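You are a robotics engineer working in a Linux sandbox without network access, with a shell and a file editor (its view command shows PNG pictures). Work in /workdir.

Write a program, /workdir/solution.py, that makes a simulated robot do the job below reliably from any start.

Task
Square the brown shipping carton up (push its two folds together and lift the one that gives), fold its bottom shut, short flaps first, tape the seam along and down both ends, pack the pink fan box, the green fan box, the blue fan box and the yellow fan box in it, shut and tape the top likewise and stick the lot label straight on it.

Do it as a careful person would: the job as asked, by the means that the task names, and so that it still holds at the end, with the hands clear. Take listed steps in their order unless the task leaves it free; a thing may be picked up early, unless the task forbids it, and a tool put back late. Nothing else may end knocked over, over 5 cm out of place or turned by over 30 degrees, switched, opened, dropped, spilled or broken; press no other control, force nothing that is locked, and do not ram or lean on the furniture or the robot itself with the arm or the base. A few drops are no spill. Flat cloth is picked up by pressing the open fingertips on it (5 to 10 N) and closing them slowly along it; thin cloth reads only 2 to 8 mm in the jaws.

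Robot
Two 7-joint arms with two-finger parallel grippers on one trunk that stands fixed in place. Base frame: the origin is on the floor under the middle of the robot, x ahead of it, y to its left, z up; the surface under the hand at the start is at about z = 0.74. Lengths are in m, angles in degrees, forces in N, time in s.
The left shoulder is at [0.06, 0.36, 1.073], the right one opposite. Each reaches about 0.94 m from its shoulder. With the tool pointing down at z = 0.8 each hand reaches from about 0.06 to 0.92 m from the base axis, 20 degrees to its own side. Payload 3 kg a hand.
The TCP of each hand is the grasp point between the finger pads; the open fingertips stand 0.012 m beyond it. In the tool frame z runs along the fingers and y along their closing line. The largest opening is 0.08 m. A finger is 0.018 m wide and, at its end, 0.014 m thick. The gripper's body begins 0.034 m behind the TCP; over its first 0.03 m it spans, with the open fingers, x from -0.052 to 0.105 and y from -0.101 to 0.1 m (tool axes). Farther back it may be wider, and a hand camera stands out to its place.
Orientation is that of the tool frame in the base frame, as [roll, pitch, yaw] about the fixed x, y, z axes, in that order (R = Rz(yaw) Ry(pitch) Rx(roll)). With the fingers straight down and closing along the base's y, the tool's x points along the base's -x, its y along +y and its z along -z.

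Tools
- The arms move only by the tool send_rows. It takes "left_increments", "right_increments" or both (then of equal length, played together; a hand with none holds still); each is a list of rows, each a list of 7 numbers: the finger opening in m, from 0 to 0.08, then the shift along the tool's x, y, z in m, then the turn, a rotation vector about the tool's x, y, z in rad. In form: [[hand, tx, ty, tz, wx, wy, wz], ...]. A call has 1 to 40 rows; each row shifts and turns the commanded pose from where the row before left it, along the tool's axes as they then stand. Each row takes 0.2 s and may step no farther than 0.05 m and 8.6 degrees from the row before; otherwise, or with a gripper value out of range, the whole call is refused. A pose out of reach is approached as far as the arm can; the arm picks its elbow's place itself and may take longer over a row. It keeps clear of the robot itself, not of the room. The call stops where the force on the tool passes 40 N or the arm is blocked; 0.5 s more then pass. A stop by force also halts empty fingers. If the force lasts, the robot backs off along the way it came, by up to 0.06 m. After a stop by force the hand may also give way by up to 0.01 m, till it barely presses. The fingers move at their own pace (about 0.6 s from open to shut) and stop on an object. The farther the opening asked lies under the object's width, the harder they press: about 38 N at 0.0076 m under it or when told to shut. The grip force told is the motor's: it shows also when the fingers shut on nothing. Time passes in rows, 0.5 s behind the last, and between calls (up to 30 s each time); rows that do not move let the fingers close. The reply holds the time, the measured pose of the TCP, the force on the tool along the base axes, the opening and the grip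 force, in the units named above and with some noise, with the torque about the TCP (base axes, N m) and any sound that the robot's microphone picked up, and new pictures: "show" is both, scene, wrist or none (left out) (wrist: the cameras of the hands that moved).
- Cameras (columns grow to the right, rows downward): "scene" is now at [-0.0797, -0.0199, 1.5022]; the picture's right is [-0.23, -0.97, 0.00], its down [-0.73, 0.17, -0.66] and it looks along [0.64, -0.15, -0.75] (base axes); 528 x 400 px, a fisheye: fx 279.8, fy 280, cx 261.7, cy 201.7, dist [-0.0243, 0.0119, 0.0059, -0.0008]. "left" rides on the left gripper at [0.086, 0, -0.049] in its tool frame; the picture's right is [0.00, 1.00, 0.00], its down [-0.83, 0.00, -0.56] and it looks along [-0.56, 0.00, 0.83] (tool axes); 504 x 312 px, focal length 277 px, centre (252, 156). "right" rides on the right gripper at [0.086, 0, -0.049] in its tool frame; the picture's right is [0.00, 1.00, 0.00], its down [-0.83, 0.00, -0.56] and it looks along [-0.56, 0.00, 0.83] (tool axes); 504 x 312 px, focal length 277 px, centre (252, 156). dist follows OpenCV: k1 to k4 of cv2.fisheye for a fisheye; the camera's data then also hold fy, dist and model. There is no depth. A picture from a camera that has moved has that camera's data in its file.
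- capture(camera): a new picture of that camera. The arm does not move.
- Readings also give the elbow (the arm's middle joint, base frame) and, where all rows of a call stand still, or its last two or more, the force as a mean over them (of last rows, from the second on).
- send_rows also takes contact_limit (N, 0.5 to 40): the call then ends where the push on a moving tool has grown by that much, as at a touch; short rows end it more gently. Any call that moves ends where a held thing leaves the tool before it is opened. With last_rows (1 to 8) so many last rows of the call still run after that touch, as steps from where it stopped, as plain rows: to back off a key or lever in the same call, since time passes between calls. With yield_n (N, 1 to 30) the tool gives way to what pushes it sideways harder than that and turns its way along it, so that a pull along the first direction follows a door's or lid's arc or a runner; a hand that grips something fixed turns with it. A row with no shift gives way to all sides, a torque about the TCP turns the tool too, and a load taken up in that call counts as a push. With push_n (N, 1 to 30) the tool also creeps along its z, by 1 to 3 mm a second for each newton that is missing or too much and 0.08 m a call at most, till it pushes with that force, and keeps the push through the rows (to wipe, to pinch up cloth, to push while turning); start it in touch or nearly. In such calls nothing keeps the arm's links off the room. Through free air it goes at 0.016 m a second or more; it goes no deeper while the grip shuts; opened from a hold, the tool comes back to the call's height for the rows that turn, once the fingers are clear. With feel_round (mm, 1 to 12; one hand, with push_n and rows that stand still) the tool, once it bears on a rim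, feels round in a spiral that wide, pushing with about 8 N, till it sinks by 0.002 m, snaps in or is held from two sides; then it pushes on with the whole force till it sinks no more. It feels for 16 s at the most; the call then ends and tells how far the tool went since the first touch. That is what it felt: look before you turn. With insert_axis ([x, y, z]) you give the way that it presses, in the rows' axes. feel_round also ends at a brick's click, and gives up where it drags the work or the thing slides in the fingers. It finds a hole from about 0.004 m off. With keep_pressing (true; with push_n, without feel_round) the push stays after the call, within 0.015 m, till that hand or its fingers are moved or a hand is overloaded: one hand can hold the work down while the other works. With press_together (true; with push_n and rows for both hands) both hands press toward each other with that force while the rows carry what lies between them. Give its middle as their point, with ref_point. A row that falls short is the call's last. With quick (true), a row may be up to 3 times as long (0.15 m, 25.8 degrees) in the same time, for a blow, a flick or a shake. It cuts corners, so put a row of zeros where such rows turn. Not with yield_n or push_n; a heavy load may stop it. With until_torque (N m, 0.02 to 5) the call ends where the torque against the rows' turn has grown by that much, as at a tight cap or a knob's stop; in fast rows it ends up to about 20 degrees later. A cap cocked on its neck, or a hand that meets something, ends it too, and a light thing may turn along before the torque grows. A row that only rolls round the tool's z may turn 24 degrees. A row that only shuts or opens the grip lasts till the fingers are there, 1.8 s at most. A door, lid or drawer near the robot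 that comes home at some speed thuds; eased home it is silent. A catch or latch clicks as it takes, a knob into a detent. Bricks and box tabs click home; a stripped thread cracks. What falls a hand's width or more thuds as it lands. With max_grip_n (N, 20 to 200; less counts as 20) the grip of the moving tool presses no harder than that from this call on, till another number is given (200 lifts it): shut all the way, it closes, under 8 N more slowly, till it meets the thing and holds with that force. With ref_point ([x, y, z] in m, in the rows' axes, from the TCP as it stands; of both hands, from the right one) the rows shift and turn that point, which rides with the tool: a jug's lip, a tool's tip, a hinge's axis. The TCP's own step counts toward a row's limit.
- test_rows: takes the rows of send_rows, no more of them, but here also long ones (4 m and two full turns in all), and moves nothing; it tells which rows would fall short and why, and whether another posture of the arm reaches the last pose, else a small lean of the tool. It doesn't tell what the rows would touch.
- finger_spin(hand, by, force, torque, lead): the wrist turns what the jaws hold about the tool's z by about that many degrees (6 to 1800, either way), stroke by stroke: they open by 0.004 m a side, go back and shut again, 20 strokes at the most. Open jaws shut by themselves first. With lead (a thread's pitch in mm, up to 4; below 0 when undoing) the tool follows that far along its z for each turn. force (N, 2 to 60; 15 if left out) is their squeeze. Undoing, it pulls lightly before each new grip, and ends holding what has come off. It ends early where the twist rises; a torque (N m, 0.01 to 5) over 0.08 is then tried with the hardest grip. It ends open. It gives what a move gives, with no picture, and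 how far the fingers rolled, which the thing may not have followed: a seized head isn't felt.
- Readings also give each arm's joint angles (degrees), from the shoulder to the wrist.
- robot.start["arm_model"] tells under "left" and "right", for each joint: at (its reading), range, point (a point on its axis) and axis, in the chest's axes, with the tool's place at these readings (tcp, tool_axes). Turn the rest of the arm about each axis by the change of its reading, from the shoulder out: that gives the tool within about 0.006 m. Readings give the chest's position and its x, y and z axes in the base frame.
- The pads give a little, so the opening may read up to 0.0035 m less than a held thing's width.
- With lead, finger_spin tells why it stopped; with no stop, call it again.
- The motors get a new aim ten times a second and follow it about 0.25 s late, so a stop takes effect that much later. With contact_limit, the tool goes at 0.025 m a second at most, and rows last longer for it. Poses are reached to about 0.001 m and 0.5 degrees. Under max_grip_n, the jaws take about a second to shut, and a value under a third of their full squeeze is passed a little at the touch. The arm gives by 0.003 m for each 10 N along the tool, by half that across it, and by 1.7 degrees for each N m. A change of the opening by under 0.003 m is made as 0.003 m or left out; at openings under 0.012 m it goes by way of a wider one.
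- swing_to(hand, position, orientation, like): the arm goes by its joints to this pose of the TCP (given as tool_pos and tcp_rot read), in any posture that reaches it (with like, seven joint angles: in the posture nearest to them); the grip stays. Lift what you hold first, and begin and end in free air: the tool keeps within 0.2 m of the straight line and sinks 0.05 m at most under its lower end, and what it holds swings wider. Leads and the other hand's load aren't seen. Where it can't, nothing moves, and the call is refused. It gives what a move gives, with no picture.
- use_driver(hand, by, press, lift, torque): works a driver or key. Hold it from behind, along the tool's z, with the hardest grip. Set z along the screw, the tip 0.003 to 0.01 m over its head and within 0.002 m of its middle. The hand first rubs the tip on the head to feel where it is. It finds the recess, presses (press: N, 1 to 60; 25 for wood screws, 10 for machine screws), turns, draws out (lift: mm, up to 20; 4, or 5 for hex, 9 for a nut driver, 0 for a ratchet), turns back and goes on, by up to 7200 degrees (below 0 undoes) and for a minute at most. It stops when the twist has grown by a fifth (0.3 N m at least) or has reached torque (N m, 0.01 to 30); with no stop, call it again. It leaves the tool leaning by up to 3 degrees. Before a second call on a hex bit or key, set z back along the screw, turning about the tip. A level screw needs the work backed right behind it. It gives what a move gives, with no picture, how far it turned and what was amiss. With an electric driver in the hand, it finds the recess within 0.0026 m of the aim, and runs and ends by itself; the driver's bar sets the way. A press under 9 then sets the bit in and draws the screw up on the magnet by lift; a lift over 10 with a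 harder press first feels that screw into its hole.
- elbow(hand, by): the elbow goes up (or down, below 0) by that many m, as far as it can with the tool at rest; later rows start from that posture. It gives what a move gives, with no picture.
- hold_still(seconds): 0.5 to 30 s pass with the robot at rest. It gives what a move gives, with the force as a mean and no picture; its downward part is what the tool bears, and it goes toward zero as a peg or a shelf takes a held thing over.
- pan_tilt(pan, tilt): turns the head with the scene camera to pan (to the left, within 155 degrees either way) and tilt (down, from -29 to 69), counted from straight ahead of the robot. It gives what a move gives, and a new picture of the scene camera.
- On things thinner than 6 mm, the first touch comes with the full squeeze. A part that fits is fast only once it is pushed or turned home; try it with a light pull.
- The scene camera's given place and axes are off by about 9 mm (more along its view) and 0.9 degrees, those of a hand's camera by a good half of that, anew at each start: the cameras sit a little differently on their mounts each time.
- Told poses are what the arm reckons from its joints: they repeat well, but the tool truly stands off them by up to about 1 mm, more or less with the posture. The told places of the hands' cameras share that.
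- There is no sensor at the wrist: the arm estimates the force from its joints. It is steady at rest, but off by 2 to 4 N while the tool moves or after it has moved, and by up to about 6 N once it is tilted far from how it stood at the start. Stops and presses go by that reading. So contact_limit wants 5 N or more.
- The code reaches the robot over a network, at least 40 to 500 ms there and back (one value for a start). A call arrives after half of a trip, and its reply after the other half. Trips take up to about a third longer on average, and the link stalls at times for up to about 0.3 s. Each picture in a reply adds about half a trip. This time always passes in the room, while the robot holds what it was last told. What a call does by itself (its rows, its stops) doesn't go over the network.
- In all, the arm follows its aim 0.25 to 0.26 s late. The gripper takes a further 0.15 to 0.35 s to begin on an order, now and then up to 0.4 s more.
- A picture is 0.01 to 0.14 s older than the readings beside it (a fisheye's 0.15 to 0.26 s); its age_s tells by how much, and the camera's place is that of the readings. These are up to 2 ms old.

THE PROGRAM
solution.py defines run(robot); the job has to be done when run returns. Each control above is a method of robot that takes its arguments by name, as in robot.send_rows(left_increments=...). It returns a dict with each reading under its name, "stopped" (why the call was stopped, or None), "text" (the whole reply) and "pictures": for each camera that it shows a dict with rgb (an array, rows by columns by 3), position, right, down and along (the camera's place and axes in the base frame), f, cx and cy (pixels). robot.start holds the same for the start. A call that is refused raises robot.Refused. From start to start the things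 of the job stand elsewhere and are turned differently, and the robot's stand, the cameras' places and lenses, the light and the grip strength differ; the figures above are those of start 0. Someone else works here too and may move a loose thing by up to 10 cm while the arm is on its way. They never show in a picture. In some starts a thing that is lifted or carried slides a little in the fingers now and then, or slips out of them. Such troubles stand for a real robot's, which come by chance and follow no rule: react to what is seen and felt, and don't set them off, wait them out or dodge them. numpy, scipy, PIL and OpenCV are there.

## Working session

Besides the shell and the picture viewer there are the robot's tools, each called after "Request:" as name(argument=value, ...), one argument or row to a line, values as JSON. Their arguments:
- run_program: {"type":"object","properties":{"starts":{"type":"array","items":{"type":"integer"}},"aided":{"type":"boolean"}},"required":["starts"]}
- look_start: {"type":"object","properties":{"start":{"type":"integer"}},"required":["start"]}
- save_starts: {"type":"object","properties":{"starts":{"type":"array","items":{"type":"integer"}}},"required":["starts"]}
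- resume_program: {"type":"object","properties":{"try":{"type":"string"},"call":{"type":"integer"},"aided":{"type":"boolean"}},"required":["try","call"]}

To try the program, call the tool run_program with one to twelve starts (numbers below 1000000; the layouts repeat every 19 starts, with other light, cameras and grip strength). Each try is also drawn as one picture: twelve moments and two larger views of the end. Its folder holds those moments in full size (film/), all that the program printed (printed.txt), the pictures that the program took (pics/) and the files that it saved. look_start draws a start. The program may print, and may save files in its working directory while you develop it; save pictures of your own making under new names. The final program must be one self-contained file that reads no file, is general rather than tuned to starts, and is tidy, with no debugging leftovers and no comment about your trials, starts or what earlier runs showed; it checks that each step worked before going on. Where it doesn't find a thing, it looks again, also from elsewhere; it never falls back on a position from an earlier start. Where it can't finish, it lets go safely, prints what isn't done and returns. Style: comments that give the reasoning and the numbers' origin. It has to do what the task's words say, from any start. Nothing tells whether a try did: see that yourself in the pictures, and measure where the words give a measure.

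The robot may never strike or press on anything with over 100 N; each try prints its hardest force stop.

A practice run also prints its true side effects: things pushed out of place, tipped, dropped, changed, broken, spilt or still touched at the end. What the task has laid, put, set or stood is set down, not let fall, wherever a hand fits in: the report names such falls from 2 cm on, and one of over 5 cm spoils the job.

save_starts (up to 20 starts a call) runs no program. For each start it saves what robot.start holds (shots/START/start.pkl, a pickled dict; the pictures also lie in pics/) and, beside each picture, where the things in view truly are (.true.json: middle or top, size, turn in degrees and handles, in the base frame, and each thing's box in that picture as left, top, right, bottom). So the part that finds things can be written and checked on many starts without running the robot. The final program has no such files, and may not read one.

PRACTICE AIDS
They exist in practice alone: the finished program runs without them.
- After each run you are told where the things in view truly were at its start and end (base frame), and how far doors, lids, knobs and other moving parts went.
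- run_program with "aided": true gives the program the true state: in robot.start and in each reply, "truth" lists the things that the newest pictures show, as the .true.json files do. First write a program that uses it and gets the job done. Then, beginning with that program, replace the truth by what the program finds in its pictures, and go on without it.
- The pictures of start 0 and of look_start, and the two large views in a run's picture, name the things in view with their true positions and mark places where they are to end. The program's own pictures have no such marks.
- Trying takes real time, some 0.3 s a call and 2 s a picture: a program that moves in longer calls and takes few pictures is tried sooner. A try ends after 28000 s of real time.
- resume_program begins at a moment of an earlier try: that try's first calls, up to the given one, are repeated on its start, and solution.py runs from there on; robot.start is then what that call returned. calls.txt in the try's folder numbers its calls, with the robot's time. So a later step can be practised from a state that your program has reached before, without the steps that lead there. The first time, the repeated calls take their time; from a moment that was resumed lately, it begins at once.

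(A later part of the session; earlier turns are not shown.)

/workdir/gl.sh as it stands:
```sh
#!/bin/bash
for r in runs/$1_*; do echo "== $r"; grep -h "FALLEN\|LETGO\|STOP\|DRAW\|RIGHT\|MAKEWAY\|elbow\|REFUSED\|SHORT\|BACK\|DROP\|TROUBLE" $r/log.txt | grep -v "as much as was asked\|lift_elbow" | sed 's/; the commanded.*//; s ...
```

Request:
run_program(
  starts=[61,64,74,79,87,88,92,49,50,55,24,42],
  aided=true,
)

```text
start 61: the program ran to its end; ended at 1672 s after 727 calls; force stops 0; side effects: none; picture: runs/127_start61/film.png
truly, at the start (base frame, m): brown shipping carton middle [0.545, -0.085, 0.742], turned -90.0 degrees; pink fan box middle [0.51, 0.115, 0.759], turned 0.0 degrees; brown shipping carton inside top [0.5, -0.085, 0.828], turned -90.0 degrees; green fan box middle [0.643, 0.307, 0.759], turned 76.0 degrees; blue fan box middle [0.512, 0.334, 0.759], turned 163.0 degrees; yellow fan box middle [0.744, 0.33, 0.759], turned -110.0 degrees; lot label middle [0.695, 0.13, 0.815], turned -90.0 degrees; brown shipping carton left bottom flap middle [0.455, -0.05, 0.749], turned to 0.0 degrees (shut 90.0, open 0.0); brown shipping carton left wall middle [0.545, -0.05, 0.749], turned to 2.0 degrees (shut 90.0, open 0.0); brown shipping carton front bottom flap middle [0.451, -0.085, 0.742], turned to 0.0 degrees (shut 90.0, open 0.0); brown shipping carton left top flap middle [0.635, -0.05, 0.749], turned to 0.0 degrees (shut 90.0, open 0.0); brown shipping carton front top flap middle [0.639, -0.085, 0.742], turned to 0.0 degrees (shut 90.0, open 0.0); brown shipping carton back bottom flap middle [0.451, -0.255, 0.752], turned to 0.0 degrees (shut 90.0, open 0.0); brown shipping carton back wall middle [0.545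, -0.255, 0.752], turned to 178.0 degrees (shut 90.0, open 0.0); brown shipping carton back top flap middle [0.639, -0.255, 0.752], turned to 0.0 degrees (shut 90.0, open 0.0); label feeder middle [0.721, 0.13, 0.777], turned -90.0 degrees
truly, at the end (base frame, m): brown shipping carton middle [0.564, -0.219, 0.792], turned -102.0 degrees; lot label middle [0.519, -0.219, 0.845], turned 168.0 degrees
truly, parts that move: brown shipping carton left bottom flap turns from 90 (shut) to 0 (open) degrees: 0 at the start, 0 to 148.7 on the way, 89.7 at the end; brown shipping carton left wall turns from 90 (shut) to 0 (open) degrees: 2 at the start, 2 to 134.9 on the way, 87.9 at the end; brown shipping carton front bottom flap turns from 90 (shut) to 0 (open) degrees: 0 at the start, 0 to 90.3 on the way, 90 at the end; brown shipping carton left top flap turns from 90 (shut) to 0 (open) degrees: 0 at the start, 0 to 93.8 on the way, 89.9 at the end; brown shipping carton front top flap turns from 90 (shut) to 0 (open) degrees: 0 at the start, -0.4 to 90.3 on the way, 90.2 at the end; brown shipping carton back bottom flap turns from 90 (shut) to 0 (open) degrees: 0 at the start, 0 to 90.3 on the way, 90 at the end; brown shipping carton back wall turns from 90 (shut) to 0 (open) degrees: 178 at the start, 45.1 to 178 on the way, 92.1 at the end; brown shipping carton back top flap turns from 90 (shut) to 0 (open) degrees: 0 at the start, 0 to 90.3 on the way, 90.2 at the end
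all steps done 1671.9

start 64: the program ran to its end; ended at 1562 s after 742 calls; force stops 1, the hardest at 40 N; side effects: none; picture: runs/127_start64/film.png
truly, at the start (base frame, m): pink fan box middle [0.53, -0.119, 0.759], turned 0.0 degrees; brown shipping carton inside top [0.517, -0.312, 0.828], turned -83.0 degrees; green fan box middle [0.544, 0.019, 0.759], turned -157.0 degrees; blue fan box middle [0.561, 0.169, 0.759], turned -159.0 degrees; yellow fan box middle [0.765, 0.082, 0.759], turned -47.0 degrees; lot label middle [0.745, -0.101, 0.815], turned -64.0 degrees; brown shipping carton left wall middle [0.558, -0.272, 0.749], turned to 2.0 degrees (shut 90.0, open 0.0); brown shipping carton left top flap middle [0.647, -0.261, 0.749], turned to 0.0 degrees (shut 90.0, open 0.0); brown shipping carton front top flap middle [0.655, -0.296, 0.742], turned to 0.0 degrees (shut 90.0, open 0.0); brown shipping carton back wall middle [0.582, -0.476, 0.752], turned to 178.0 degrees (shut 90.0, open 0.0); brown shipping carton back top flap middle [0.675, -0.465, 0.752], turned to 0.0 degrees (shut 90.0, open 0.0); brown shipping carton left bottom flap middle [0.468, -0.282, 0.749], turned to 0.0 degrees (shut 90.0, open 0.0); brown shipping carton front bottom flap middle [0.469, -0.318, 0.742], turned to 0.0 degrees (shut 90.0, open 0.0); brown shipping carton back bottom flap middle [0.488, -0.486, 0.752], turned to 0.0 degrees (shut 90.0, open 0.0); label feeder middle [0.768, -0.089, 0.777], turned -64.0 degrees; leaflet middle [0.913, -0.496, 0.873], turned -91.0 degrees
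truly, at the end (base frame, m): brown shipping carton middle [0.582, -0.059, 0.792], turned -115.0 degrees; lot label middle [0.538, -0.045, 0.845], turned 153.0 degrees
truly, parts that move: brown shipping carton left wall turns from 90 (shut) to 0 (open) degrees: 2 at the start, 2 to 134.3 on the way, 87.7 at the end; brown shipping carton left top flap turns from 90 (shut) to 0 (open) degrees: 0 at the start, 0 to 94.3 on the way, 89.9 at the end; brown shipping carton front top flap turns from 90 (shut) to 0 (open) degrees: 0 at the start, -0.2 to 90.3 on the way, 90.2 at the end; brown shipping carton back wall turns from 90 (shut) to 0 (open) degrees: 178 at the start, 45.7 to 178 on the way, 92.3 at the end; brown shipping carton back top flap turns from 90 (shut) to 0 (open) degrees: 0 at the start, -0.1 to 90.3 on the way, 90.2 at the end; brown shipping carton left bottom flap turns from 90 (shut) to 0 (open) degrees: 0 at the start, 0 to 148.7 on the way, 89.8 at the end; brown shipping carton front bottom flap turns from 90 (shut) to 0 (open) degrees: 0 at the start, 0 to 90.3 on the way, 90.1 at the end; brown shipping carton back bottom flap turns from 90 (shut) to 0 (open) degrees: 0 at the start, 0 to 90.3 on the way, 90 at the end
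Trying again because a move ended early (stopped in row 23 (left hand): the force on the tool passed its limit at 40 N (the readings are from after the stop); the commanded pose is now the measured one).
all steps done 1561.7

start 74: the program ran to its end; ended at 1571 s after 680 calls; force stops 0; side effects: none; picture: runs/127_start74/film.png
truly, at the start (base frame, m): brown shipping carton middle [0.63, -0.227, 0.742], turned -88.0 degrees; pink fan box middle [0.515, -0.002, 0.759], turned 30.0 degrees; brown shipping carton inside top [0.585, -0.229, 0.828], turned -88.0 degrees; green fan box middle [0.585, 0.135, 0.759], turned -2.0 degrees; blue fan box middle [0.63, 0.252, 0.759], turned 162.0 degrees; yellow fan box middle [0.833, 0.141, 0.759], turned -14.0 degrees; lot label middle [0.761, -0.011, 0.815], turned -116.0 degrees; brown shipping carton left bottom flap middle [0.538, -0.196, 0.749], turned to 0.0 degrees (shut 90.0, open 0.0); brown shipping carton front bottom flap middle [0.536, -0.231, 0.742], turned to 0.0 degrees (shut 90.0, open 0.0); brown shipping carton left wall middle [0.628, -0.192, 0.749], turned to 2.0 degrees (shut 90.0, open 0.0); brown shipping carton back bottom flap middle [0.543, -0.401, 0.752], turned to 0.0 degrees (shut 90.0, open 0.0); brown shipping carton back wall middle [0.636, -0.397, 0.752], turned to 178.0 degrees (shut 90.0, open 0.0); brown shipping carton left top flap middle [0.718, -0.188, 0.749], turned to 0.0 degrees (shut 90.0, open 0.0); brown shipping carton front top flap middle [0.723, -0.223, 0.742], turned to 0.0 degrees (shut 90.0, open 0.0); brown shipping carton back top flap middle [0.73, -0.393, 0.752], turned to 0.0 degrees (shut 90.0, open 0.0)
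truly, at the end (base frame, m): brown shipping carton middle [0.616, -0.225, 0.792], turned -106.0 degrees; lot label middle [0.572, -0.222, 0.845], turned 164.0 degrees
truly, parts that move: brown shipping carton left bottom flap turns from 90 (shut) to 0 (open) degrees: 0 at the start, 0 to 149.7 on the way, 89.7 at the end; brown shipping carton front bottom flap turns from 90 (shut) to 0 (open) degrees: 0 at the start, 0 to 90.3 on the way, 90 at the end; brown shipping carton left wall turns from 90 (shut) to 0 (open) degrees: 2 at the start, 2 to 134.8 on the way, 88 at the end; brown shipping carton back bottom flap turns from 90 (shut) to 0 (open) degrees: 0 at the start, 0 to 90.3 on the way, 90 at the end; brown shipping carton back wall turns from 90 (shut) to 0 (open) degrees: 178 at the start, 45.2 to 178 on the way, 92 at the end; brown shipping carton left top flap turns from 90 (shut) to 0 (open) degrees: 0 at the start, 0 to 94.4 on the way, 89.9 at the end; brown shipping carton front top flap turns from 90 (shut) to 0 (open) degrees: 0 at the start, 0 to 90.3 on the way, 90.2 at the end; brown shipping carton back top flap turns from 90 (shut) to 0 (open) degrees: 0 at the start, -0.5 to 90.3 on the way, 90.2 at the end
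all steps done 1571.0

start 79: the program ran to its end; ended at 1337 s after 609 calls; force stops 0; side effects: none; picture: runs/127_start79/film.png
truly, at the start (base frame, m): brown shipping carton middle [0.512, -0.11, 0.742], turned -93.0 degrees; pink fan box middle [0.436, 0.089, 0.759], turned 3.0 degrees; brown shipping carton inside top [0.468, -0.108, 0.828], turned -93.0 degrees; green fan box middle [0.597, 0.103, 0.759], turned -99.0 degrees; blue fan box middle [0.509, 0.209, 0.759], turned 102.0 degrees; yellow fan box middle [0.648, 0.31, 0.759], turned 150.0 degrees; lot label middle [0.684, 0.078, 0.815], turned -84.0 degrees; brown shipping carton front top flap middle [0.606, -0.115, 0.742], turned to 0.0 degrees (shut 90.0, open 0.0); brown shipping carton back top flap middle [0.598, -0.284, 0.752], turned to 0.0 degrees (shut 90.0, open 0.0); brown shipping carton left top flap middle [0.604, -0.079, 0.749], turned to 0.0 degrees (shut 90.0, open 0.0); brown shipping carton back wall middle [0.504, -0.28, 0.752], turned to 178.0 degrees (shut 90.0, open 0.0); brown shipping carton left wall middle [0.514, -0.075, 0.749], turned to 2.0 degrees (shut 90.0, open 0.0); brown shipping carton front bottom flap middle [0.418, -0.106, 0.742], turned to 0.0 degrees (shut 90.0, open 0.0); brown shipping carton left bottom flap middle [0.424, -0.071, 0.749], turned to 0.0 degrees (shut 90.0, open 0.0); brown shipping carton back bottom flap middle [0.41, -0.275, 0.752], turned to 0.0 degrees (shut 90.0, open 0.0); label feeder middle [0.71, 0.081, 0.777], turned -84.0 degrees
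truly, at the end (base frame, m): brown shipping carton middle [0.547, -0.221, 0.792], turned -103.0 degrees; lot label middle [0.503, -0.219, 0.845], turned 167.0 degrees; brown shipping carton right top flap middle [0.442, -0.281, 0.839], turned to 89.9 degrees (shut 90.0, open 0.0)
truly, parts that move: brown shipping carton front top flap turns from 90 (shut) to 0 (open) degrees: 0 at the start, 0 to 90.3 on the way, 90.2 at the end; brown shipping carton back top flap turns from 90 (shut) to 0 (open) degrees: 0 at the start, -0.4 to 90.3 on the way, 90.2 at the end; brown shipping carton left top flap turns from 90 (shut) to 0 (open) degrees: 0 at the start, 0 to 94.5 on the way, 89.9 at the end; brown shipping carton back wall turns from 90 (shut) to 0 (open) degrees: 178 at the start, 45.6 to 178 on the way, 92.1 at the end; brown shipping carton left wall turns from 90 (shut) to 0 (open) degrees: 2 at the start, 2 to 134.4 on the way, 87.9 at the end; brown shipping carton front bottom flap turns from 90 (shut) to 0 (open) degrees: 0 at the start, 0 to 90.3 on the way, 90.1 at the end; brown shipping carton left bottom flap turns from 90 (shut) to 0 (open) degrees: 0 at the start, 0 to 149.1 on the way, 89.7 at the end; brown shipping carton back bottom flap turns from 90 (shut) to 0 (open) degrees: 0 at the start, 0 to 90.3 on the way, 90 at the end
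all steps done 1337.0

start 87: the program ran to its end; ended at 1518 s after 679 calls; force stops 0; side effects: none; picture: runs/127_start87/film.png
truly, at the start (base frame, m): brown shipping carton middle [0.556, -0.142, 0.742], turned -72.0 degrees; pink fan box middle [0.527, 0.043, 0.759], turned 14.0 degrees; brown shipping carton inside top [0.513, -0.155, 0.829], turned -72.0 degrees; green fan box middle [0.532, 0.174, 0.759], turned -177.0 degrees; blue fan box middle [0.536, 0.272, 0.759], turned -157.0 degrees; yellow fan box middle [0.693, 0.316, 0.759], turned -75.0 degrees; lot label middle [0.727, 0.063, 0.815], turned -76.0 degrees; brown shipping carton back wall middle [0.607, -0.304, 0.752], turned to 178.0 degrees (shut 90.0, open 0.0); brown shipping carton back bottom flap middle [0.517, -0.332, 0.752], turned to 0.0 degrees (shut 90.0, open 0.0); brown shipping carton back top flap middle [0.696, -0.276, 0.752], turned to 0.0 degrees (shut 90.0, open 0.0); brown shipping carton left wall middle [0.545, -0.108, 0.749], turned to 2.0 degrees (shut 90.0, open 0.0); brown shipping carton front bottom flap middle [0.466, -0.17, 0.742], turned to 0.0 degrees (shut 90.0, open 0.0); brown shipping carton front top flap middle [0.645, -0.114, 0.742], turned to 0.0 degrees (shut 90.0, open 0.0); brown shipping carton left bottom flap middle [0.459, -0.136, 0.749], turned to 0.0 degrees (shut 90.0, open 0.0); brown shipping carton left top flap middle [0.631, -0.081, 0.749], turned to 0.0 degrees (shut 90.0, open 0.0); red tape gun middle [0.599, -0.503, 0.769], turned 24.0 degrees
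truly, at the end (base frame, m): brown shipping carton middle [0.57, -0.231, 0.792], turned -106.0 degrees; lot label middle [0.526, -0.228, 0.845], turned 164.0 degrees; brown shipping carton right top flap middle [0.464, -0.284, 0.839], turned to 89.9 degrees (shut 90.0, open 0.0)
truly, parts that move: brown shipping carton back wall turns from 90 (shut) to 0 (open) degrees: 178 at the start, 45 to 178 on the way, 91.4 at the end; brown shipping carton back bottom flap turns from 90 (shut) to 0 (open) degrees: 0 at the start, 0 to 90.3 on the way, 90 at the end; brown shipping carton back top flap turns from 90 (shut) to 0 (open) degrees: 0 at the start, -0.1 to 90.3 on the way, 90.2 at the end; brown shipping carton left wall turns from 90 (shut) to 0 (open) degrees: 2 at the start, 2 to 135 on the way, 88.6 at the end; brown shipping carton front bottom flap turns from 90 (shut) to 0 (open) degrees: 0 at the start, 0 to 90.4 on the way, 90 at the end; brown shipping carton front top flap turns from 90 (shut) to 0 (open) degrees: 0 at the start, 0 to 90.3 on the way, 90.2 at the end; brown shipping carton left bottom flap turns from 90 (shut) to 0 (open) degrees: 0 at the start, 0 to 151.6 on the way, 89.8 at the end; brown shipping carton left top flap turns from 90 (shut) to 0 (open) degrees: 0 at the start, 0 to 93.9 on the way, 89.9 at the end
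all steps done 1517.4

start 88: the program ran to its end; ended at 1536 s after 777 calls; force stops 0; side effects: none; picture: runs/127_start88/film.png
truly, at the start (base frame, m): pink fan box middle [0.439, 0.101, 0.759], turned 125.0 degrees; brown shipping carton inside top [0.43, -0.242, 0.828], turned -73.0 degrees; green fan box middle [0.473, -0.032, 0.759], turned -13.0 degrees; blue fan box middle [0.6, 0.217, 0.759], turned -1.0 degrees; yellow fan box middle [0.758, 0.126, 0.759], turned -173.0 degrees; lot label middle [0.706, -0.045, 0.815], turned -118.0 degrees; brown shipping carton back top flap middle [0.613, -0.363, 0.752], turned to 0.0 degrees (shut 90.0, open 0.0); brown shipping carton back wall middle [0.523, -0.391, 0.752], turned to 178.0 degrees (shut 90.0, open 0.0); brown shipping carton front top flap middle [0.563, -0.201, 0.742], turned to 0.0 degrees (shut 90.0, open 0.0); brown shipping carton left top flap middle [0.549, -0.169, 0.749], turned to 0.0 degrees (shut 90.0, open 0.0); brown shipping carton left wall middle [0.463, -0.195, 0.749], turned to 2.0 degrees (shut 90.0, open 0.0); brown shipping carton back bottom flap middle [0.433, -0.419, 0.752], turned to 0.0 degrees (shut 90.0, open 0.0); brown shipping carton front bottom flap middle [0.383, -0.256, 0.742], turned to 0.0 degrees (shut 90.0, open 0.0); brown shipping carton left bottom flap middle [0.377, -0.222, 0.749], turned to 0.0 degrees (shut 90.0, open 0.0); label feeder middle [0.729, -0.057, 0.777], turned -118.0 degrees; leaflet middle [0.931, -0.337, 0.873], turned -89.0 degrees
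truly, at the end (base frame, m): brown shipping carton middle [0.591, -0.185, 0.792], turned -106.0 degrees; pink fan box middle [0.49, -0.25, 0.766], turned 157.0 degrees; green fan box middle [0.538, -0.079, 0.766], turned -8.0 degrees; blue fan box middle [0.604, 0.295, 0.759], turned 0.0 degrees; yellow fan box middle [0.758, 0.126, 0.759], turned -173.0 degrees; lot label middle [0.706, -0.045, 0.815], turned -118.0 degrees; brown shipping carton right top flap middle [0.473, -0.279, 0.882], turned to 0.0 degrees (shut 90.0, open 0.0)
truly, parts that move: brown shipping carton back top flap turns from 90 (shut) to 0 (open) degrees: 0 at the start, 0 to 1.8 on the way, 1.2 at the end; brown shipping carton back wall turns from 90 (shut) to 0 (open) degrees: 178 at the start, 46 to 178 on the way, 91 at the end; brown shipping carton front top flap turns from 90 (shut) to 0 (open) degrees: 0 at the start, -0.2 to 2 on the way, 0.6 at the end; brown shipping carton left top flap turns from 90 (shut) to 0 (open) degrees: 0 at the start, 0 to 0.8 on the way, 0.8 at the end; brown shipping carton left wall turns from 90 (shut) to 0 (open) degrees: 2 at the start, 2 to 134 on the way, 89 at the end; brown shipping carton back bottom flap turns from 90 (shut) to 0 (open) degrees: 0 at the start, 0 to 90.3 on the way, 90.2 at the end; brown shipping carton front bottom flap turns from 90 (shut) to 0 (open) degrees: 0 at the start, 0 to 90.3 on the way, 90.2 at the end; brown shipping carton left bottom flap turns from 90 (shut) to 0 (open) degrees: 0 at the start, 0 to 150.3 on the way, 90 at the end
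Trying again because a move ended early (stopped in row 16 (right hand): the held thing left the tool; the commanded pose is now the measured one).
Trying again because the blue fan box could not be picked up.
Trying again because the blue fan box could not be picked up.
Trying again because the blue fan box could not be picked up.
TROUBLE in 10 pack the blue fan box : the blue fan box could not be picked up

start 92: the program ran to its end; ended at 2172 s after 1030 calls; force stops 1, the hardest at 40 N; side effects: none; picture: runs/127_start92/film.png
truly, at the start (base frame, m): pink fan box middle [0.431, 0.01, 0.759], turned -11.0 degrees; brown shipping carton inside top [0.451, -0.217, 0.828], turned -4.0 degrees; green fan box middle [0.467, 0.1, 0.759], turned 6.0 degrees; blue fan box middle [0.566, 0.188, 0.759], turned -166.0 degrees; yellow fan box middle [0.808, 0.133, 0.759], turned -78.0 degrees; lot label middle [0.616, 0.032, 0.815], turned -78.0 degrees; brown shipping carton back wall middle [0.624, -0.184, 0.752], turned to 178.0 degrees (shut 90.0, open 0.0); brown shipping carton back bottom flap middle [0.617, -0.278, 0.752], turned to 0.0 degrees (shut 90.0, open 0.0); label feeder middle [0.642, 0.037, 0.777], turned -78.0 degrees; brown shipping carton back top flap middle [0.63, -0.091, 0.752], turned to 0.0 degrees (shut 90.0, open 0.0); leaflet middle [0.839, -0.327, 0.873], turned -98.0 degrees; brown shipping carton front bottom flap middle [0.448, -0.266, 0.742], turned to 0.0 degrees (shut 90.0, open 0.0); brown shipping carton left wall middle [0.419, -0.17, 0.749], turned to 2.0 degrees (shut 90.0, open 0.0); brown shipping carton left bottom flap middle [0.413, -0.26, 0.749], turned to 0.0 degrees (shut 90.0, open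 0.0); brown shipping carton front top flap middle [0.461, -0.079, 0.742], turned to 0.0 degrees (shut 90.0, open 0.0); brown shipping carton left top flap middle [0.426, -0.08, 0.749], turned to 0.0 degrees (shut 90.0, open 0.0)
truly, at the end (base frame, m): brown shipping carton middle [0.527, -0.266, 0.792], turned -91.0 degrees; lot label middle [0.484, -0.27, 0.845], turned 179.0 degrees; brown shipping carton right top flap middle [0.439, -0.346, 0.839], turned to 89.9 degrees (shut 90.0, open 0.0); brown shipping carton right wall middle [0.439, -0.389, 0.792], turned to 88.5 degrees (shut 90.0, open 0.0); red tape gun middle [0.496, -0.544, 0.769], turned 8.0 degrees; brown shipping carton back top flap middle [0.397, -0.269, 0.843], turned to 90.2 degrees (shut 90.0, open 0.0)
truly, parts that move: brown shipping carton back wall turns from 90 (shut) to 0 (open) degrees: 178 at the start, 46.5 to 178 on the way, 91.5 at the end; brown shipping carton back bottom flap turns from 90 (shut) to 0 (open) degrees: 0 at the start, 0 to 90.4 on the way, 90 at the end; brown shipping carton back top flap turns from 90 (shut) to 0 (open) degrees: 0 at the start, -0.1 to 90.3 on the way, 90.2 at the end; brown shipping carton front bottom flap turns from 90 (shut) to 0 (open) degrees: 0 at the start, 0 to 90.4 on the way, 90.1 at the end; brown shipping carton left wall turns from 90 (shut) to 0 (open) degrees: 2 at the start, 2 to 133.5 on the way, 88.5 at the end; brown shipping carton left bottom flap turns from 90 (shut) to 0 (open) degrees: 0 at the start, 0 to 152.5 on the way, 89.7 at the end; brown shipping carton front top flap turns from 90 (shut) to 0 (open) degrees: 0 at the start, -1.3 to 90.3 on the way, 90.2 at the end; brown shipping carton left top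 flap turns from 90 (shut) to 0 (open) degrees: 0 at the start, 0 to 92.2 on the way, 89.9 at the end
Trying again because a move ended early (stopped in row 28 (right hand): the held thing left the tool; the commanded pose is now the measured one).
Trying again because a move ended early (stopped in row 9 (left hand): the force on the tool passed its limit at 40 N (the readings are from after the stop); the commanded pose is now the measured one).
all steps done 2171.7

start 49: the program ran to its end; ended at 1445 s after 677 calls; force stops 0; side effects: none; picture: runs/127_start49/film.png
truly, at the start (base frame, m): brown shipping carton middle [0.556, -0.142, 0.742], turned -73.0 degrees; pink fan box middle [0.527, 0.043, 0.759], turned 14.0 degrees; brown shipping carton inside top [0.513, -0.156, 0.829], turned -73.0 degrees; green fan box middle [0.533, 0.174, 0.759], turned -177.0 degrees; blue fan box middle [0.537, 0.272, 0.759], turned -157.0 degrees; yellow fan box middle [0.693, 0.315, 0.759], turned -75.0 degrees; lot label middle [0.727, 0.063, 0.815], turned -76.0 degrees; brown shipping carton left top flap middle [0.631, -0.082, 0.749], turned to 0.0 degrees (shut 90.0, open 0.0); brown shipping carton front top flap middle [0.645, -0.114, 0.742], turned to 0.0 degrees (shut 90.0, open 0.0); brown shipping carton left wall middle [0.545, -0.109, 0.749], turned to 2.0 degrees (shut 90.0, open 0.0); brown shipping carton back top flap middle [0.696, -0.276, 0.752], turned to 0.0 degrees (shut 90.0, open 0.0); brown shipping carton back wall middle [0.607, -0.304, 0.752], turned to 178.0 degrees (shut 90.0, open 0.0); label feeder middle [0.753, 0.069, 0.777], turned -76.0 degrees; brown shipping carton left bottom flap middle [0.459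, -0.136, 0.749], turned to 0.0 degrees (shut 90.0, open 0.0); brown shipping carton front bottom flap middle [0.466, -0.17, 0.742], turned to 0.0 degrees (shut 90.0, open 0.0); leaflet middle [0.928, -0.294, 0.873], turned -91.0 degrees
truly, at the end (base frame, m): brown shipping carton middle [0.567, -0.232, 0.792], turned -107.0 degrees; lot label middle [0.521, -0.226, 0.845], turned 163.0 degrees; brown shipping carton right top flap middle [0.459, -0.284, 0.839], turned to 89.9 degrees (shut 90.0, open 0.0)
truly, parts that move: brown shipping carton left top flap turns from 90 (shut) to 0 (open) degrees: 0 at the start, 0 to 93.4 on the way, 89.9 at the end; brown shipping carton front top flap turns from 90 (shut) to 0 (open) degrees: 0 at the start, 0 to 90.3 on the way, 90.2 at the end; brown shipping carton left wall turns from 90 (shut) to 0 (open) degrees: 2 at the start, 2 to 134.7 on the way, 88.5 at the end; brown shipping carton back top flap turns from 90 (shut) to 0 (open) degrees: 0 at the start, -0.2 to 90.3 on the way, 90.2 at the end; brown shipping carton back wall turns from 90 (shut) to 0 (open) degrees: 178 at the start, 45.3 to 178 on the way, 91.5 at the end; brown shipping carton left bottom flap turns from 90 (shut) to 0 (open) degrees: 0 at the start, 0 to 150.7 on the way, 89.8 at the end; brown shipping carton front bottom flap turns from 90 (shut) to 0 (open) degrees: 0 at the start, 0 to 90.3 on the way, 90.1 at the end; brown shipping carton back bottom flap turns from 90 (shut) to 0 (open) degrees: 0 at the start, 0 to 90.4 on the way, 90.1 at the end
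all steps done 1445.2

start 50: the program ran to its end; ended at 2587 s after 1358 calls; force stops 1, the hardest at 40 N; side effects: none; picture: runs/127_start50/film.png
truly, at the start (base frame, m): pink fan box middle [0.439, 0.101, 0.759], turned 125.0 degrees; brown shipping carton inside top [0.43, -0.242, 0.828], turned -73.0 degrees; green fan box middle [0.473, -0.032, 0.759], turned -13.0 degrees; blue fan box middle [0.6, 0.217, 0.759], turned -1.0 degrees; yellow fan box middle [0.758, 0.126, 0.759], turned -173.0 degrees; lot label middle [0.706, -0.044, 0.815], turned -118.0 degrees; brown shipping carton back wall middle [0.523, -0.391, 0.752], turned to 178.0 degrees (shut 90.0, open 0.0); brown shipping carton left wall middle [0.463, -0.195, 0.749], turned to 2.0 degrees (shut 90.0, open 0.0); brown shipping carton front top flap middle [0.563, -0.201, 0.742], turned to 0.0 degrees (shut 90.0, open 0.0); brown shipping carton back top flap middle [0.613, -0.363, 0.752], turned to 0.0 degrees (shut 90.0, open 0.0); brown shipping carton left top flap middle [0.549, -0.168, 0.749], turned to 0.0 degrees (shut 90.0, open 0.0); label feeder middle [0.729, -0.057, 0.777], turned -118.0 degrees; brown shipping carton front bottom flap middle [0.383, -0.256, 0.742], turned to 0.0 degrees (shut 90.0, open 0.0); brown shipping carton back bottom flap middle [0.434, -0.419, 0.752], turned to 0.0 degrees (shut 90.0, open 0.0); brown shipping carton left bottom flap middle [0.377, -0.222, 0.749], turned to 0.0 degrees (shut 90.0, open 0.0)
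truly, at the end (base frame, m): brown shipping carton middle [0.57, -0.258, 0.792], turned -106.0 degrees; lot label middle [0.525, -0.252, 0.845], turned 163.0 degrees; brown shipping carton right top flap middle [0.464, -0.311, 0.839], turned to 89.9 degrees (shut 90.0, open 0.0); brown shipping carton right wall middle [0.453, -0.352, 0.792], turned to 88.8 degrees (shut 90.0, open 0.0)
truly, parts that move: brown shipping carton back wall turns from 90 (shut) to 0 (open) degrees: 178 at the start, 45.8 to 178 on the way, 91.2 at the end; brown shipping carton left wall turns from 90 (shut) to 0 (open) degrees: 2 at the start, 2 to 134.2 on the way, 88.8 at the end; brown shipping carton front top flap turns from 90 (shut) to 0 (open) degrees: 0 at the start, -0.8 to 90.3 on the way, 90.2 at the end; brown shipping carton back top flap turns from 90 (shut) to 0 (open) degrees: 0 at the start, -0.3 to 90.3 on the way, 90.2 at the end; brown shipping carton left top flap turns from 90 (shut) to 0 (open) degrees: 0 at the start, 0 to 93.1 on the way, 89.9 at the end; brown shipping carton front bottom flap turns from 90 (shut) to 0 (open) degrees: 0 at the start, 0 to 90.3 on the way, 90.1 at the end; brown shipping carton back bottom flap turns from 90 (shut) to 0 (open) degrees: 0 at the start, 0 to 90.3 on the way, 90 at the end; brown shipping carton left bottom flap turns from 90 (shut) to 0 (open) degrees: 0 at the start, 0 to 149.1 on the way, 89.8 at the end
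Trying again because a move ended early (stopped in row 6 (right hand): the held thing left the tool; the commanded pose is now the measured one).
Trying again because a move ended early (stopped in row 10 (right hand): the force on the tool passed its limit at 40 N (the readings are from after the stop); the commanded pose is now the measured one).
all steps done 2586.5

start 55: the program ran to its end; ended at 1394 s after 686 calls; force stops 0; side effects: none; picture: runs/127_start55/film.png
truly, at the start (base frame, m): brown shipping carton middle [0.63, -0.227, 0.742], turned -88.0 degrees; pink fan box middle [0.515, -0.003, 0.759], turned 30.0 degrees; brown shipping carton inside top [0.585, -0.229, 0.828], turned -88.0 degrees; green fan box middle [0.585, 0.134, 0.759], turned -2.0 degrees; blue fan box middle [0.63, 0.252, 0.759], turned 162.0 degrees; yellow fan box middle [0.833, 0.141, 0.759], turned -14.0 degrees; lot label middle [0.761, -0.011, 0.815], turned -116.0 degrees; brown shipping carton front bottom flap middle [0.536, -0.231, 0.742], turned to 0.0 degrees (shut 90.0, open 0.0); brown shipping carton left bottom flap middle [0.538, -0.196, 0.749], turned to 0.0 degrees (shut 90.0, open 0.0); brown shipping carton back bottom flap middle [0.543, -0.401, 0.752], turned to 0.0 degrees (shut 90.0, open 0.0); brown shipping carton left wall middle [0.628, -0.192, 0.749], turned to 2.0 degrees (shut 90.0, open 0.0); brown shipping carton back wall middle [0.636, -0.397, 0.752], turned to 178.0 degrees (shut 90.0, open 0.0); label feeder middle [0.785, -0.022, 0.777], turned -116.0 degrees; brown shipping carton left top flap middle [0.718, -0.189, 0.749], turned to 0.0 degrees (shut 90.0, open 0.0); brown shipping carton front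 top flap middle [0.723, -0.223, 0.742], turned to 0.0 degrees (shut 90.0, open 0.0); brown shipping carton back top flap middle [0.73, -0.393, 0.752], turned to 0.0 degrees (shut 90.0, open 0.0)
truly, at the end (base frame, m): brown shipping carton middle [0.618, -0.218, 0.792], turned -106.0 degrees; lot label middle [0.576, -0.214, 0.845], turned 164.0 degrees
truly, parts that move: brown shipping carton front bottom flap turns from 90 (shut) to 0 (open) degrees: 0 at the start, 0 to 90.3 on the way, 90.1 at the end; brown shipping carton left bottom flap turns from 90 (shut) to 0 (open) degrees: 0 at the start, 0 to 149.2 on the way, 89.7 at the end; brown shipping carton back bottom flap turns from 90 (shut) to 0 (open) degrees: 0 at the start, 0 to 90.3 on the way, 90 at the end; brown shipping carton left wall turns from 90 (shut) to 0 (open) degrees: 2 at the start, 2 to 133 on the way, 89.2 at the end; brown shipping carton back wall turns from 90 (shut) to 0 (open) degrees: 178 at the start, 47 to 178 on the way, 90.8 at the end; brown shipping carton left top flap turns from 90 (shut) to 0 (open) degrees: 0 at the start, 0 to 92.2 on the way, 89.9 at the end; brown shipping carton front top flap turns from 90 (shut) to 0 (open) degrees: 0 at the start, 0 to 90.3 on the way, 90.2 at the end; brown shipping carton back top flap turns from 90 (shut) to 0 (open) degrees: 0 at the start, -0.3 to 90.3 on the way, 90.2 at the end
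all steps done 1394.1

start 24: the program ran to its end; ended at 2297 s after 1186 calls; force stops 0; side effects: none; picture: runs/127_start24/film.png
truly, at the start (base frame, m): brown shipping carton middle [0.683, -0.137, 0.742], turned -107.0 degrees; pink fan box middle [0.56, 0.051, 0.759], turned -16.0 degrees; brown shipping carton inside top [0.64, -0.124, 0.828], turned -107.0 degrees; green fan box middle [0.669, 0.16, 0.759], turned 3.0 degrees; blue fan box middle [0.653, 0.298, 0.759], turned -6.0 degrees; yellow fan box middle [0.814, 0.331, 0.759], turned -134.0 degrees; lot label middle [0.814, 0.098, 0.815], turned -79.0 degrees; brown shipping carton back bottom flap middle [0.543, -0.272, 0.752], turned to 0.0 degrees (shut 90.0, open 0.0); brown shipping carton front bottom flap middle [0.593, -0.109, 0.742], turned to 0.0 degrees (shut 90.0, open 0.0); brown shipping carton back wall middle [0.632, -0.3, 0.752], turned to 178.0 degrees (shut 90.0, open 0.0); brown shipping carton left bottom flap middle [0.608, -0.077, 0.749], turned to 0.0 degrees (shut 90.0, open 0.0); brown shipping carton left wall middle [0.693, -0.104, 0.749], turned to 2.0 degrees (shut 90.0, open 0.0); brown shipping carton back top flap middle [0.722, -0.327, 0.752], turned to 0.0 degrees (shut 90.0, open 0.0); brown shipping carton front top flap middle [0.773, -0.165, 0.742], turned to 0.0 degrees (shut 90.0, open 0.0); brown shipping carton left top flap middle [0.779, -0.131, 0.749], turned to 0.0 degrees (shut 90.0, open 0.0)
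truly, at the end (base frame, m): brown shipping carton middle [0.665, -0.196, 0.792], turned -102.0 degrees; lot label middle [0.62, -0.193, 0.845], turned 169.0 degrees
truly, parts that move: brown shipping carton back bottom flap turns from 90 (shut) to 0 (open) degrees: 0 at the start, 0 to 90.3 on the way, 90 at the end; brown shipping carton front bottom flap turns from 90 (shut) to 0 (open) degrees: 0 at the start, 0 to 90.3 on the way, 90.1 at the end; brown shipping carton back wall turns from 90 (shut) to 0 (open) degrees: 178 at the start, 45.8 to 178 on the way, 92.1 at the end; brown shipping carton left bottom flap turns from 90 (shut) to 0 (open) degrees: 0 at the start, 0 to 151.7 on the way, 89.8 at the end; brown shipping carton left wall turns from 90 (shut) to 0 (open) degrees: 2 at the start, 2 to 134.2 on the way, 87.9 at the end; brown shipping carton back top flap turns from 90 (shut) to 0 (open) degrees: 0 at the start, -0.2 to 90.3 on the way, 90.2 at the end; brown shipping carton front top flap turns from 90 (shut) to 0 (open) degrees: 0 at the start, -1.1 to 90.3 on the way, 90.2 at the end; brown shipping carton left top flap turns from 90 (shut) to 0 (open) degrees: 0 at the start, 0 to 94.8 on the way, 89.9 at the end
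Trying again because a move ended early (stopped in row 10 (right hand): the held thing left the tool; the commanded pose is now the measured one).
all steps done 2297.2

start 42: the program ran to its end; ended at 1211 s after 550 calls; force stops 0; side effects: none; picture: runs/127_start42/film.png
truly, at the start (base frame, m): pink fan box middle [0.51, 0.115, 0.759], turned 0.0 degrees; brown shipping carton inside top [0.5, -0.085, 0.828], turned -90.0 degrees; green fan box middle [0.643, 0.307, 0.759], turned 76.0 degrees; blue fan box middle [0.512, 0.334, 0.759], turned 163.0 degrees; yellow fan box middle [0.744, 0.33, 0.759], turned -110.0 degrees; lot label middle [0.695, 0.13, 0.815], turned -90.0 degrees; brown shipping carton left bottom flap middle [0.455, -0.05, 0.749], turned to 0.0 degrees (shut 90.0, open 0.0); brown shipping carton front bottom flap middle [0.451, -0.085, 0.742], turned to 0.0 degrees (shut 90.0, open 0.0); brown shipping carton left wall middle [0.545, -0.05, 0.749], turned to 2.0 degrees (shut 90.0, open 0.0); brown shipping carton back bottom flap middle [0.451, -0.255, 0.752], turned to 0.0 degrees (shut 90.0, open 0.0); brown shipping carton left top flap middle [0.635, -0.05, 0.749], turned to 0.0 degrees (shut 90.0, open 0.0); brown shipping carton front top flap middle [0.639, -0.085, 0.742], turned to 0.0 degrees (shut 90.0, open 0.0); brown shipping carton back wall middle [0.545, -0.255, 0.752], turned to 178.0 degrees (shut 90.0, open 0.0); label feeder middle [0.721, 0.13, 0.777], turned -90.0 degrees; brown shipping carton back top flap middle [0.639, -0.255, 0.752], turned to 0.0 degrees (shut 90.0, open 0.0)
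truly, at the end (base frame, m): brown shipping carton middle [0.565, -0.217, 0.792], turned -102.0 degrees; pink fan box middle [0.475, -0.298, 0.766], turned 168.0 degrees; green fan box middle [0.514, -0.116, 0.766], turned -8.0 degrees; blue fan box middle [0.481, -0.253, 0.766], turned 168.0 degrees; yellow fan box middle [0.502, -0.183, 0.765], turned 168.0 degrees; lot label middle [0.695, 0.13, 0.815], turned -90.0 degrees; brown shipping carton right top flap middle [0.461, -0.279, 0.842], turned to 85.8 degrees (shut 90.0, open 0.0)
truly, parts that move: brown shipping carton left bottom flap turns from 90 (shut) to 0 (open) degrees: 0 at the start, 0 to 149.9 on the way, 89.7 at the end; brown shipping carton front bottom flap turns from 90 (shut) to 0 (open) degrees: 0 at the start, 0 to 90.3 on the way, 90.1 at the end; brown shipping carton left wall turns from 90 (shut) to 0 (open) degrees: 2 at the start, 2 to 134.2 on the way, 88 at the end; brown shipping carton back bottom flap turns from 90 (shut) to 0 (open) degrees: 0 at the start, 0 to 90.4 on the way, 90 at the end; brown shipping carton left top flap turns from 90 (shut) to 0 (open) degrees: 0 at the start, 0 to 96.4 on the way, 88.8 at the end; brown shipping carton front top flap turns from 90 (shut) to 0 (open) degrees: 0 at the start, -0.6 to 90.3 on the way, 50.6 at the end; brown shipping carton back wall turns from 90 (shut) to 0 (open) degrees: 178 at the start, 45.8 to 178 on the way, 92 at the end; brown shipping carton back top flap turns from 90 (shut) to 0 (open) degrees: 0 at the start, -0.1 to 2.8 on the way, 1.1 at the end
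Trying again because a move ended early (left hand out of reach, approached as far as the arm can).
Trying again because a move ended early (left hand out of reach, approached as far as the arm can).
Trying again because a move ended early (left hand out of reach, approached as far as the arm can).
TROUBLE in 13 fold the long top flaps : a move ended early (left hand out of reach, approached as far as the arm can)
```

```bash
cd /workdir; ./gl.sh 127 190 14; echo; sed -n '/^STEP 13/,$p' runs/127_start42/log.txt | sed 's/  */ /g' | grep -v "^FIT" | head -9 | cut -c1-330
```

```text
== runs/127_start24
  467.8 tape>tape_from_right:2297 R [ 0.693 -0.468  1.085] F[-2  0  0] o0.000 J[  -7   18   -1   92   -6   74 -102]   STOP row 10 : the held thing left the tool
LETGO <run_path>.Dropped: a move ended early (row 10 : the held thing left the tool
FALLEN ['p052_scene'] [ 0.508 -0.458  0.784] z [0.31 0.95 0.  ] | true [0.509, -0.457, 0.781] -17.0 90
MAKEWAY (array([ 0.578 , -0.1385, 79.9553]), 25)
FALLEN ['p070_scene'] [ 0.508 -0.458  0.784] z [0.31 0.95 0.  ] | true [0.509, -0.457, 0.781] -17.0 90
MAKEWAY (array([ 0.578 , -0.098 , 82.1073]), 25)
FALLEN ['p092_scene'] [ 0.508 -0.458  0.784] z [0.31 0.95 0.  ] | true [0.509, -0.457, 0.781] -17.0 90
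MAKEWAY (array([ 0.578 , -0.0575, 84.0982]), 25)
  840.0 set_box_down>carry_box:1796 L [0.509 0.124 0.853] F[-1  1  0] o0.031 J[ 23  15   4 136  -2  28 -62]   STOP row 5 (left hand): the held thing left the tool
FALLEN ['p122_scene'] [ 0.508 -0.458  0.784] z [0.31 0.95 0.  ] | true [0.509, -0.457, 0.781] -17.0 90
MAKEWAY (array([ 0.578 , -0.0171, 86.0874]), 25)
FALLEN ['p145_scene'] [ 0.51  -0.458  0.784] z [0.31 0.95 0.  ] | true [0.509, -0.457, 0.781] -17.0 90
  REFUSED swing_to the robot refused a call (it found no way there; nothing moved)
FALLEN ['p156_scene'] [ 0.704 -0.554  0.769] z [-0.01 -0.    1.  ] | true [0.703, -0.553, 0.769] 5.0 0
== runs/127_start42
  79.7 set_box_down>carry_box:1796 L [0.525 0.114 0.867] F[ 2 -2  0] o0.026 J[ 10  16  18 132  -9  33  34]   STOP row 5 (left hand): the held thing left the tool
  1067.4 attempt>fold_long_top_flaps:2073 L [ 0.373 -0.125  1.029] F[-1  0  2] o0.060 J[ 42   2  14 127  12  37  36]    SHORT left hand out of reach, approached as far as the arm can row 5 (
LETGO <run_path>.FellShort: a move ended early (left hand out of reach, approached as far as the arm can) ['fold_long_top_flaps:2073', 'move:544']
  1068.3 attempt>let_go:1656 L [ 0.373 -0.124  1.029] F[-1  0  2] o0.060 J[ 42   2  13 127  12  37  36]    SHORT left hand out of reach, approached as far as the arm can row 1 (row 1: the ar
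  1071.0 rise>glide:1613 L [ 0.374 -0.124  1.082] F[ 0 -1 -1] o0.060 J[ 42  -2  13 124  12  45  37]    SHORT left hand out of reach, approached as far as the arm can row 2 (row 2: the arm wo
  1110.1 attempt>fold_long_top_flaps:2073 L [ 0.372 -0.128  1.028] F[0 1 1] o0.060 J[ 41   2  15 127  11  37  37]    SHORT left hand out of reach, approached as far as the arm can row 5 (row
LETGO <run_path>.FellShort: a move ended early (left hand out of reach, approached as far as the arm can) ['fold_long_top_flaps:2073', 'move:544']
  1111.1 attempt>let_go:1656 L [ 0.372 -0.126  1.033] F[-1 -3  0] o0.060 J[ 41   2  15 127  11  38  36]    SHORT left hand out of reach, approached as far as the arm can row 1 (row 1: the ar
  1113.8 rise>glide:1613 L [ 0.373 -0.127  1.085] F[1 0 1] o0.060 J[ 40  -2  15 123  11  45  37]    SHORT left hand out of reach, approached as far as the arm can row 2 (row 2: the arm would
  1152.8 attempt>fold_long_top_flaps:2073 L [ 0.374 -0.117  1.032] F[1 0 0] o0.060 J[ 40   1  16 128  12  38  36]    SHORT left hand out of reach, approached as far as the arm can row 5 (row
LETGO <run_path>.FellShort: a move ended early (left hand out of reach, approached as far as the arm can) ['fold_long_top_flaps:2073', 'move:544']
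  1153.7 attempt>let_go:1656 L [ 0.374 -0.117  1.034] F[ 2 -1  2] o0.060 J[ 40   0  16 128  12  38  36]    SHORT left hand out of reach, approached as far as the arm can row 1 (row 1: the ar
  1156.5 rise>glide:1613 L [ 0.375 -0.117  1.079] F[ 1 -2  0] o0.060 J[ 40  -3  15 125  12  45  36]    SHORT left hand out of reach, approached as far as the arm can row 2 (row 2: the arm wo
  1195.7 attempt>fold_long_top_flaps:2073 L [ 0.376 -0.115  1.034] F[ 1 -1  1] o0.060 J[ 40   0  15 128  12  38  34]    SHORT left hand out of reach, approached as far as the arm can row 5 (
== runs/127_start49
     ODD elbow 0.0 unlike 33 like [  45   20   15  134  -19  -13 -174]
== runs/127_start50
  367.4 tape>tape_from_left:2283 R [ 0.504 -0.518  1.207] F[ 1  0 -1] o0.000 J[-35 -14   9 114  14  85 -28] thud  STOP row 6 : the held thing left the tool
LETGO <run_path>.Dropped: a move ended early (row 6 : the held thing left the tool
FALLEN ['p043_scene'] [ 0.424 -0.524  0.769] z [0. 0. 1.] | true [0.425, -0.523, 0.769] -1.0 0
DRAW [ 0.333 -0.408  0.769] [-0.32  0.27 -0.91] [ 0.08 -0.07  0.  ]
FALLEN ['p054_scene'] [ 0.435 -0.534  0.769] z [0. 0. 1.] | true [0.436, -0.533, 0.769] -2.0 0
DRAW [ 0.417 -0.43   0.77 ] [ 0. -0. -1.] [ 0.06 -0.1   0.  ]
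FALLEN ['p065_scene'] [ 0.445 -0.551  0.769] z [0. 0. 1.] | true [0.445, -0.55, 0.769] -6.0 0
DRAW [ 0.39  -0.621  0.77 ] [ 0.  0. -1.] [0.08 0.07 0.  ]
FALLEN ['p076_scene'] [ 0.448 -0.545  0.769] z [0. 0. 1.] | true [0.449, -0.543, 0.769] -10.0 0
DRAW [ 0.326 -0.6    0.77 ] [ 0.  0. -1.] [0.1  0.04 0.  ]
FALLEN ['p087_scene'] [ 0.46  -0.536  0.77 ] z [-0.01  0.01  1.  ] | true [0.461, -0.535, 0.769] -28.0 0
DRAW [ 0.393 -0.582  0.77 ] [ 0.  0. -1.] [0.1  0.04 0.  ]
FALLEN ['p098_scene'] [ 0.462 -0.535  0.769] z [0.01 0.04 1.  ] | true [0.464, -0.533, 0.769] -29.0 0
DRAW [ 0.395 -0.582  0.77 ] [ 0.  0. -1.] [0.1  0.04 0.  ]
== runs/127_start55
  715.9 lay_in>carry_box:1796 L [0.603 0.134 0.842] F[ 0 -1  0] o0.034 J[ 31  27  -8 119   6  34  17]   STOP row 4 (left hand): the held thing left the tool
  1323.8 rise>glide:1613 L [0.722 0.007 1.078] F[ 0 -1  2] o0.000 J[  38   40  -17   61 -164  -33  -96]    SHORT left hand out of reach, approached as far as the arm can row 4 (row 4: joint 
  REFUSED swing_to the robot refused a call (it found no way there; nothing moved)
== runs/127_start61
  878.9 carry_box>carry:1640 L [0.646 0.322 0.99 ] F[1 0 2] o0.000 J[ -8  12  12 116  -3  52  81] thud  STOP row 1 (left hand): the held thing left the tool
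  REFUSED swing_to the robot refused a call (it found no way there; nothing moved)
== runs/127_start64
  893.3 carry_box>carry:1636 L [0.576 0.176 0.982] F[ 1  1 -1] o0.030 J[ 84  15 -66 124  18  51  28] thud  STOP row 6 (left hand): the held thing left the tool
  1411.8 peel_label>fly:1629 L [ 0.675 -0.139  0.881] F[0 1 1] o0.040 J[  39   55   12   70  -70   61 -157]   STOP row 23 (left hand): passed its limit at 40 N 
LETGO run_path>.Trouble: a move ended early (row 23 (left hand): passed its limit at 40 N 
== runs/127_start74
  1490.1 rise>glide:1613 L [0.724 0.007 1.078] F[ 1  1 -1] o0.000 J[  37   40  -18   60 -163  -33  -97]    SHORT left hand out of reach, approached as far as the arm can row 4 (row 4: joint 
  REFUSED swing_to the robot refused a call (it found no way there; nothing moved)
== runs/127_start79
== runs/127_start87
== runs/127_start88
  565.3 tape>tape_from_right:2304 R [ 0.54  -0.398  1.171] F[0 1 0] o0.006 J[   0  -18   -1  124  -10   69 -163] thud  STOP row 16 : the held thing left the tool
LETGO <run_path>.Dropped: a move ended early (row 16 : the held thing left the tool
FALLEN ['p055_scene'] [ 0.496 -0.637  0.792] z [-0.97  0.24  0.04] | true [0.495, -0.639, 0.789] 75.0 90
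  REFUSED swing_to the robot refused a call (it found no way there; nothing moved)
FALLEN ['p066_scene'] [ 0.588 -0.69   0.767] z [0. 0. 1.] | true [0.586, -0.687, 0.769] -26.0 0
LETGO <run_path>.Trouble: the blue fan box could not be picked up ['pack:2350', 'pick_box:1791']
TROUBLE the blue fan box could not be picked up
== runs/127_start92
  114.9 set_box_down>carry_box:1796 L [0.446 0.008 0.849] F[ 1 -1 -2] o0.034 J[ 52  18  -9 133   5  30  28]   STOP row 4 (left hand): the held thing left the tool
  145.9 carry_box>carry:1640 L [0.617 0.321 0.871] F[ 0  0 -1] o0.039 J[  9  19  -4 126   3  35   2] thud  STOP row 13 (left hand): the held thing left the tool
  964.6 tape>tape_from_right:2304 R [ 0.536 -0.487  1.08 ] F[0 0 0] o0.000 J[ -11  -13   -1  133  -12   54 -140]   STOP row 28 : the held thing left the tool
LETGO <run_path>.Dropped: a move ended early (row 28 : the held thing left the tool
FALLEN ['p105_scene'] [ 0.422 -0.655  0.792] z [-0.79  0.61 -0.  ] | true [0.421, -0.659, 0.789] 52.0 90
FALLEN ['p116_scene'] [ 0.503 -0.561  0.767] z [-0.01  0.    1.  ] | true [0.5, -0.561, 0.769] -7.0 0
  2008.7 peel_label>drag:1865 L [ 0.451 -0.143  0.859] F[2 1 1] o0.009 J[  12   36   37  118  -56   20 -141] R [ 0.417 -0.314  0.857] F[-1  1  0] o0.000 J[ 10  -4  -2 164   0  21 -73]   STOP
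LETGO <run_path>.Trouble: a move ended early (row 9 (left hand): passed its limit at 40 N 

STEP 13 fold the long top flaps 1046.3 cpu 14 carton [ 0.4785 -0.2022 77.8636] work [ 0.48 -0.2 80. ]
 1050.9 swing reach_long_flaps>fly:1627 L [ 0.394 -0.033 1.1 ] F[ 1 -1 1] o0.080 J[ 39 -13 8 132 15 49 27] 
 1054.1 swing reach_long_flaps>fly:1627 R [ 0.533 -0.362 1.1 ] F[-1 0 -1] o0.080 J[ 34 -7 -37 119 7 81 -180] 
 1055.5 send_ reach_long_flaps>fly:1629 L [ 0.393 -0.033 1.076] F[ 0 -2 1] o0.060 J[ 39 -12 8 134 15 45 26] R [ 0.533 -0.362 1.076] F[-2 0 0] o0.060 J[ 34 -6 -38 121 8 78 -182] 
 1057.9 swing reach_long_flaps>fly:1627 R [ 0.558 -0.245 1.076] F[-1 0 -1] o0.060 J[ 72 0 -64 116 15 76 -173] 
 1061.6 send_ reach_long_flaps>fly:1629 R [ 0.558 -0.246 0.918] F[-2 0 1] o0.060 J[ 62 21 -55 124 35 61 -191] 
 1065.6 send_ attempt>fold_long_top_flaps:2072 R [ 0.507 -0.235 0.859] F[-5 -2 17] o0.060 J[ 64 29 -53 125 35 67 -181] 
 1067.4 send_ attempt>fold_long_top_flaps:2073 L [ 0.373 -0.125 1.029] F[-1 0 2] o0.060 J[ 42 2 14 127 12 37 36] SHORT left hand out of reach, approached as far as the arm can row 5 (row 5: the arm would meet the other arm; short by 0.007 m and 0.0 degrees)
LETGO <run_path>.FellShort: a move ended early (left hand out of reach, approached as far as the arm can) ['fold_long_top_flaps:2073', 'move:544']
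```

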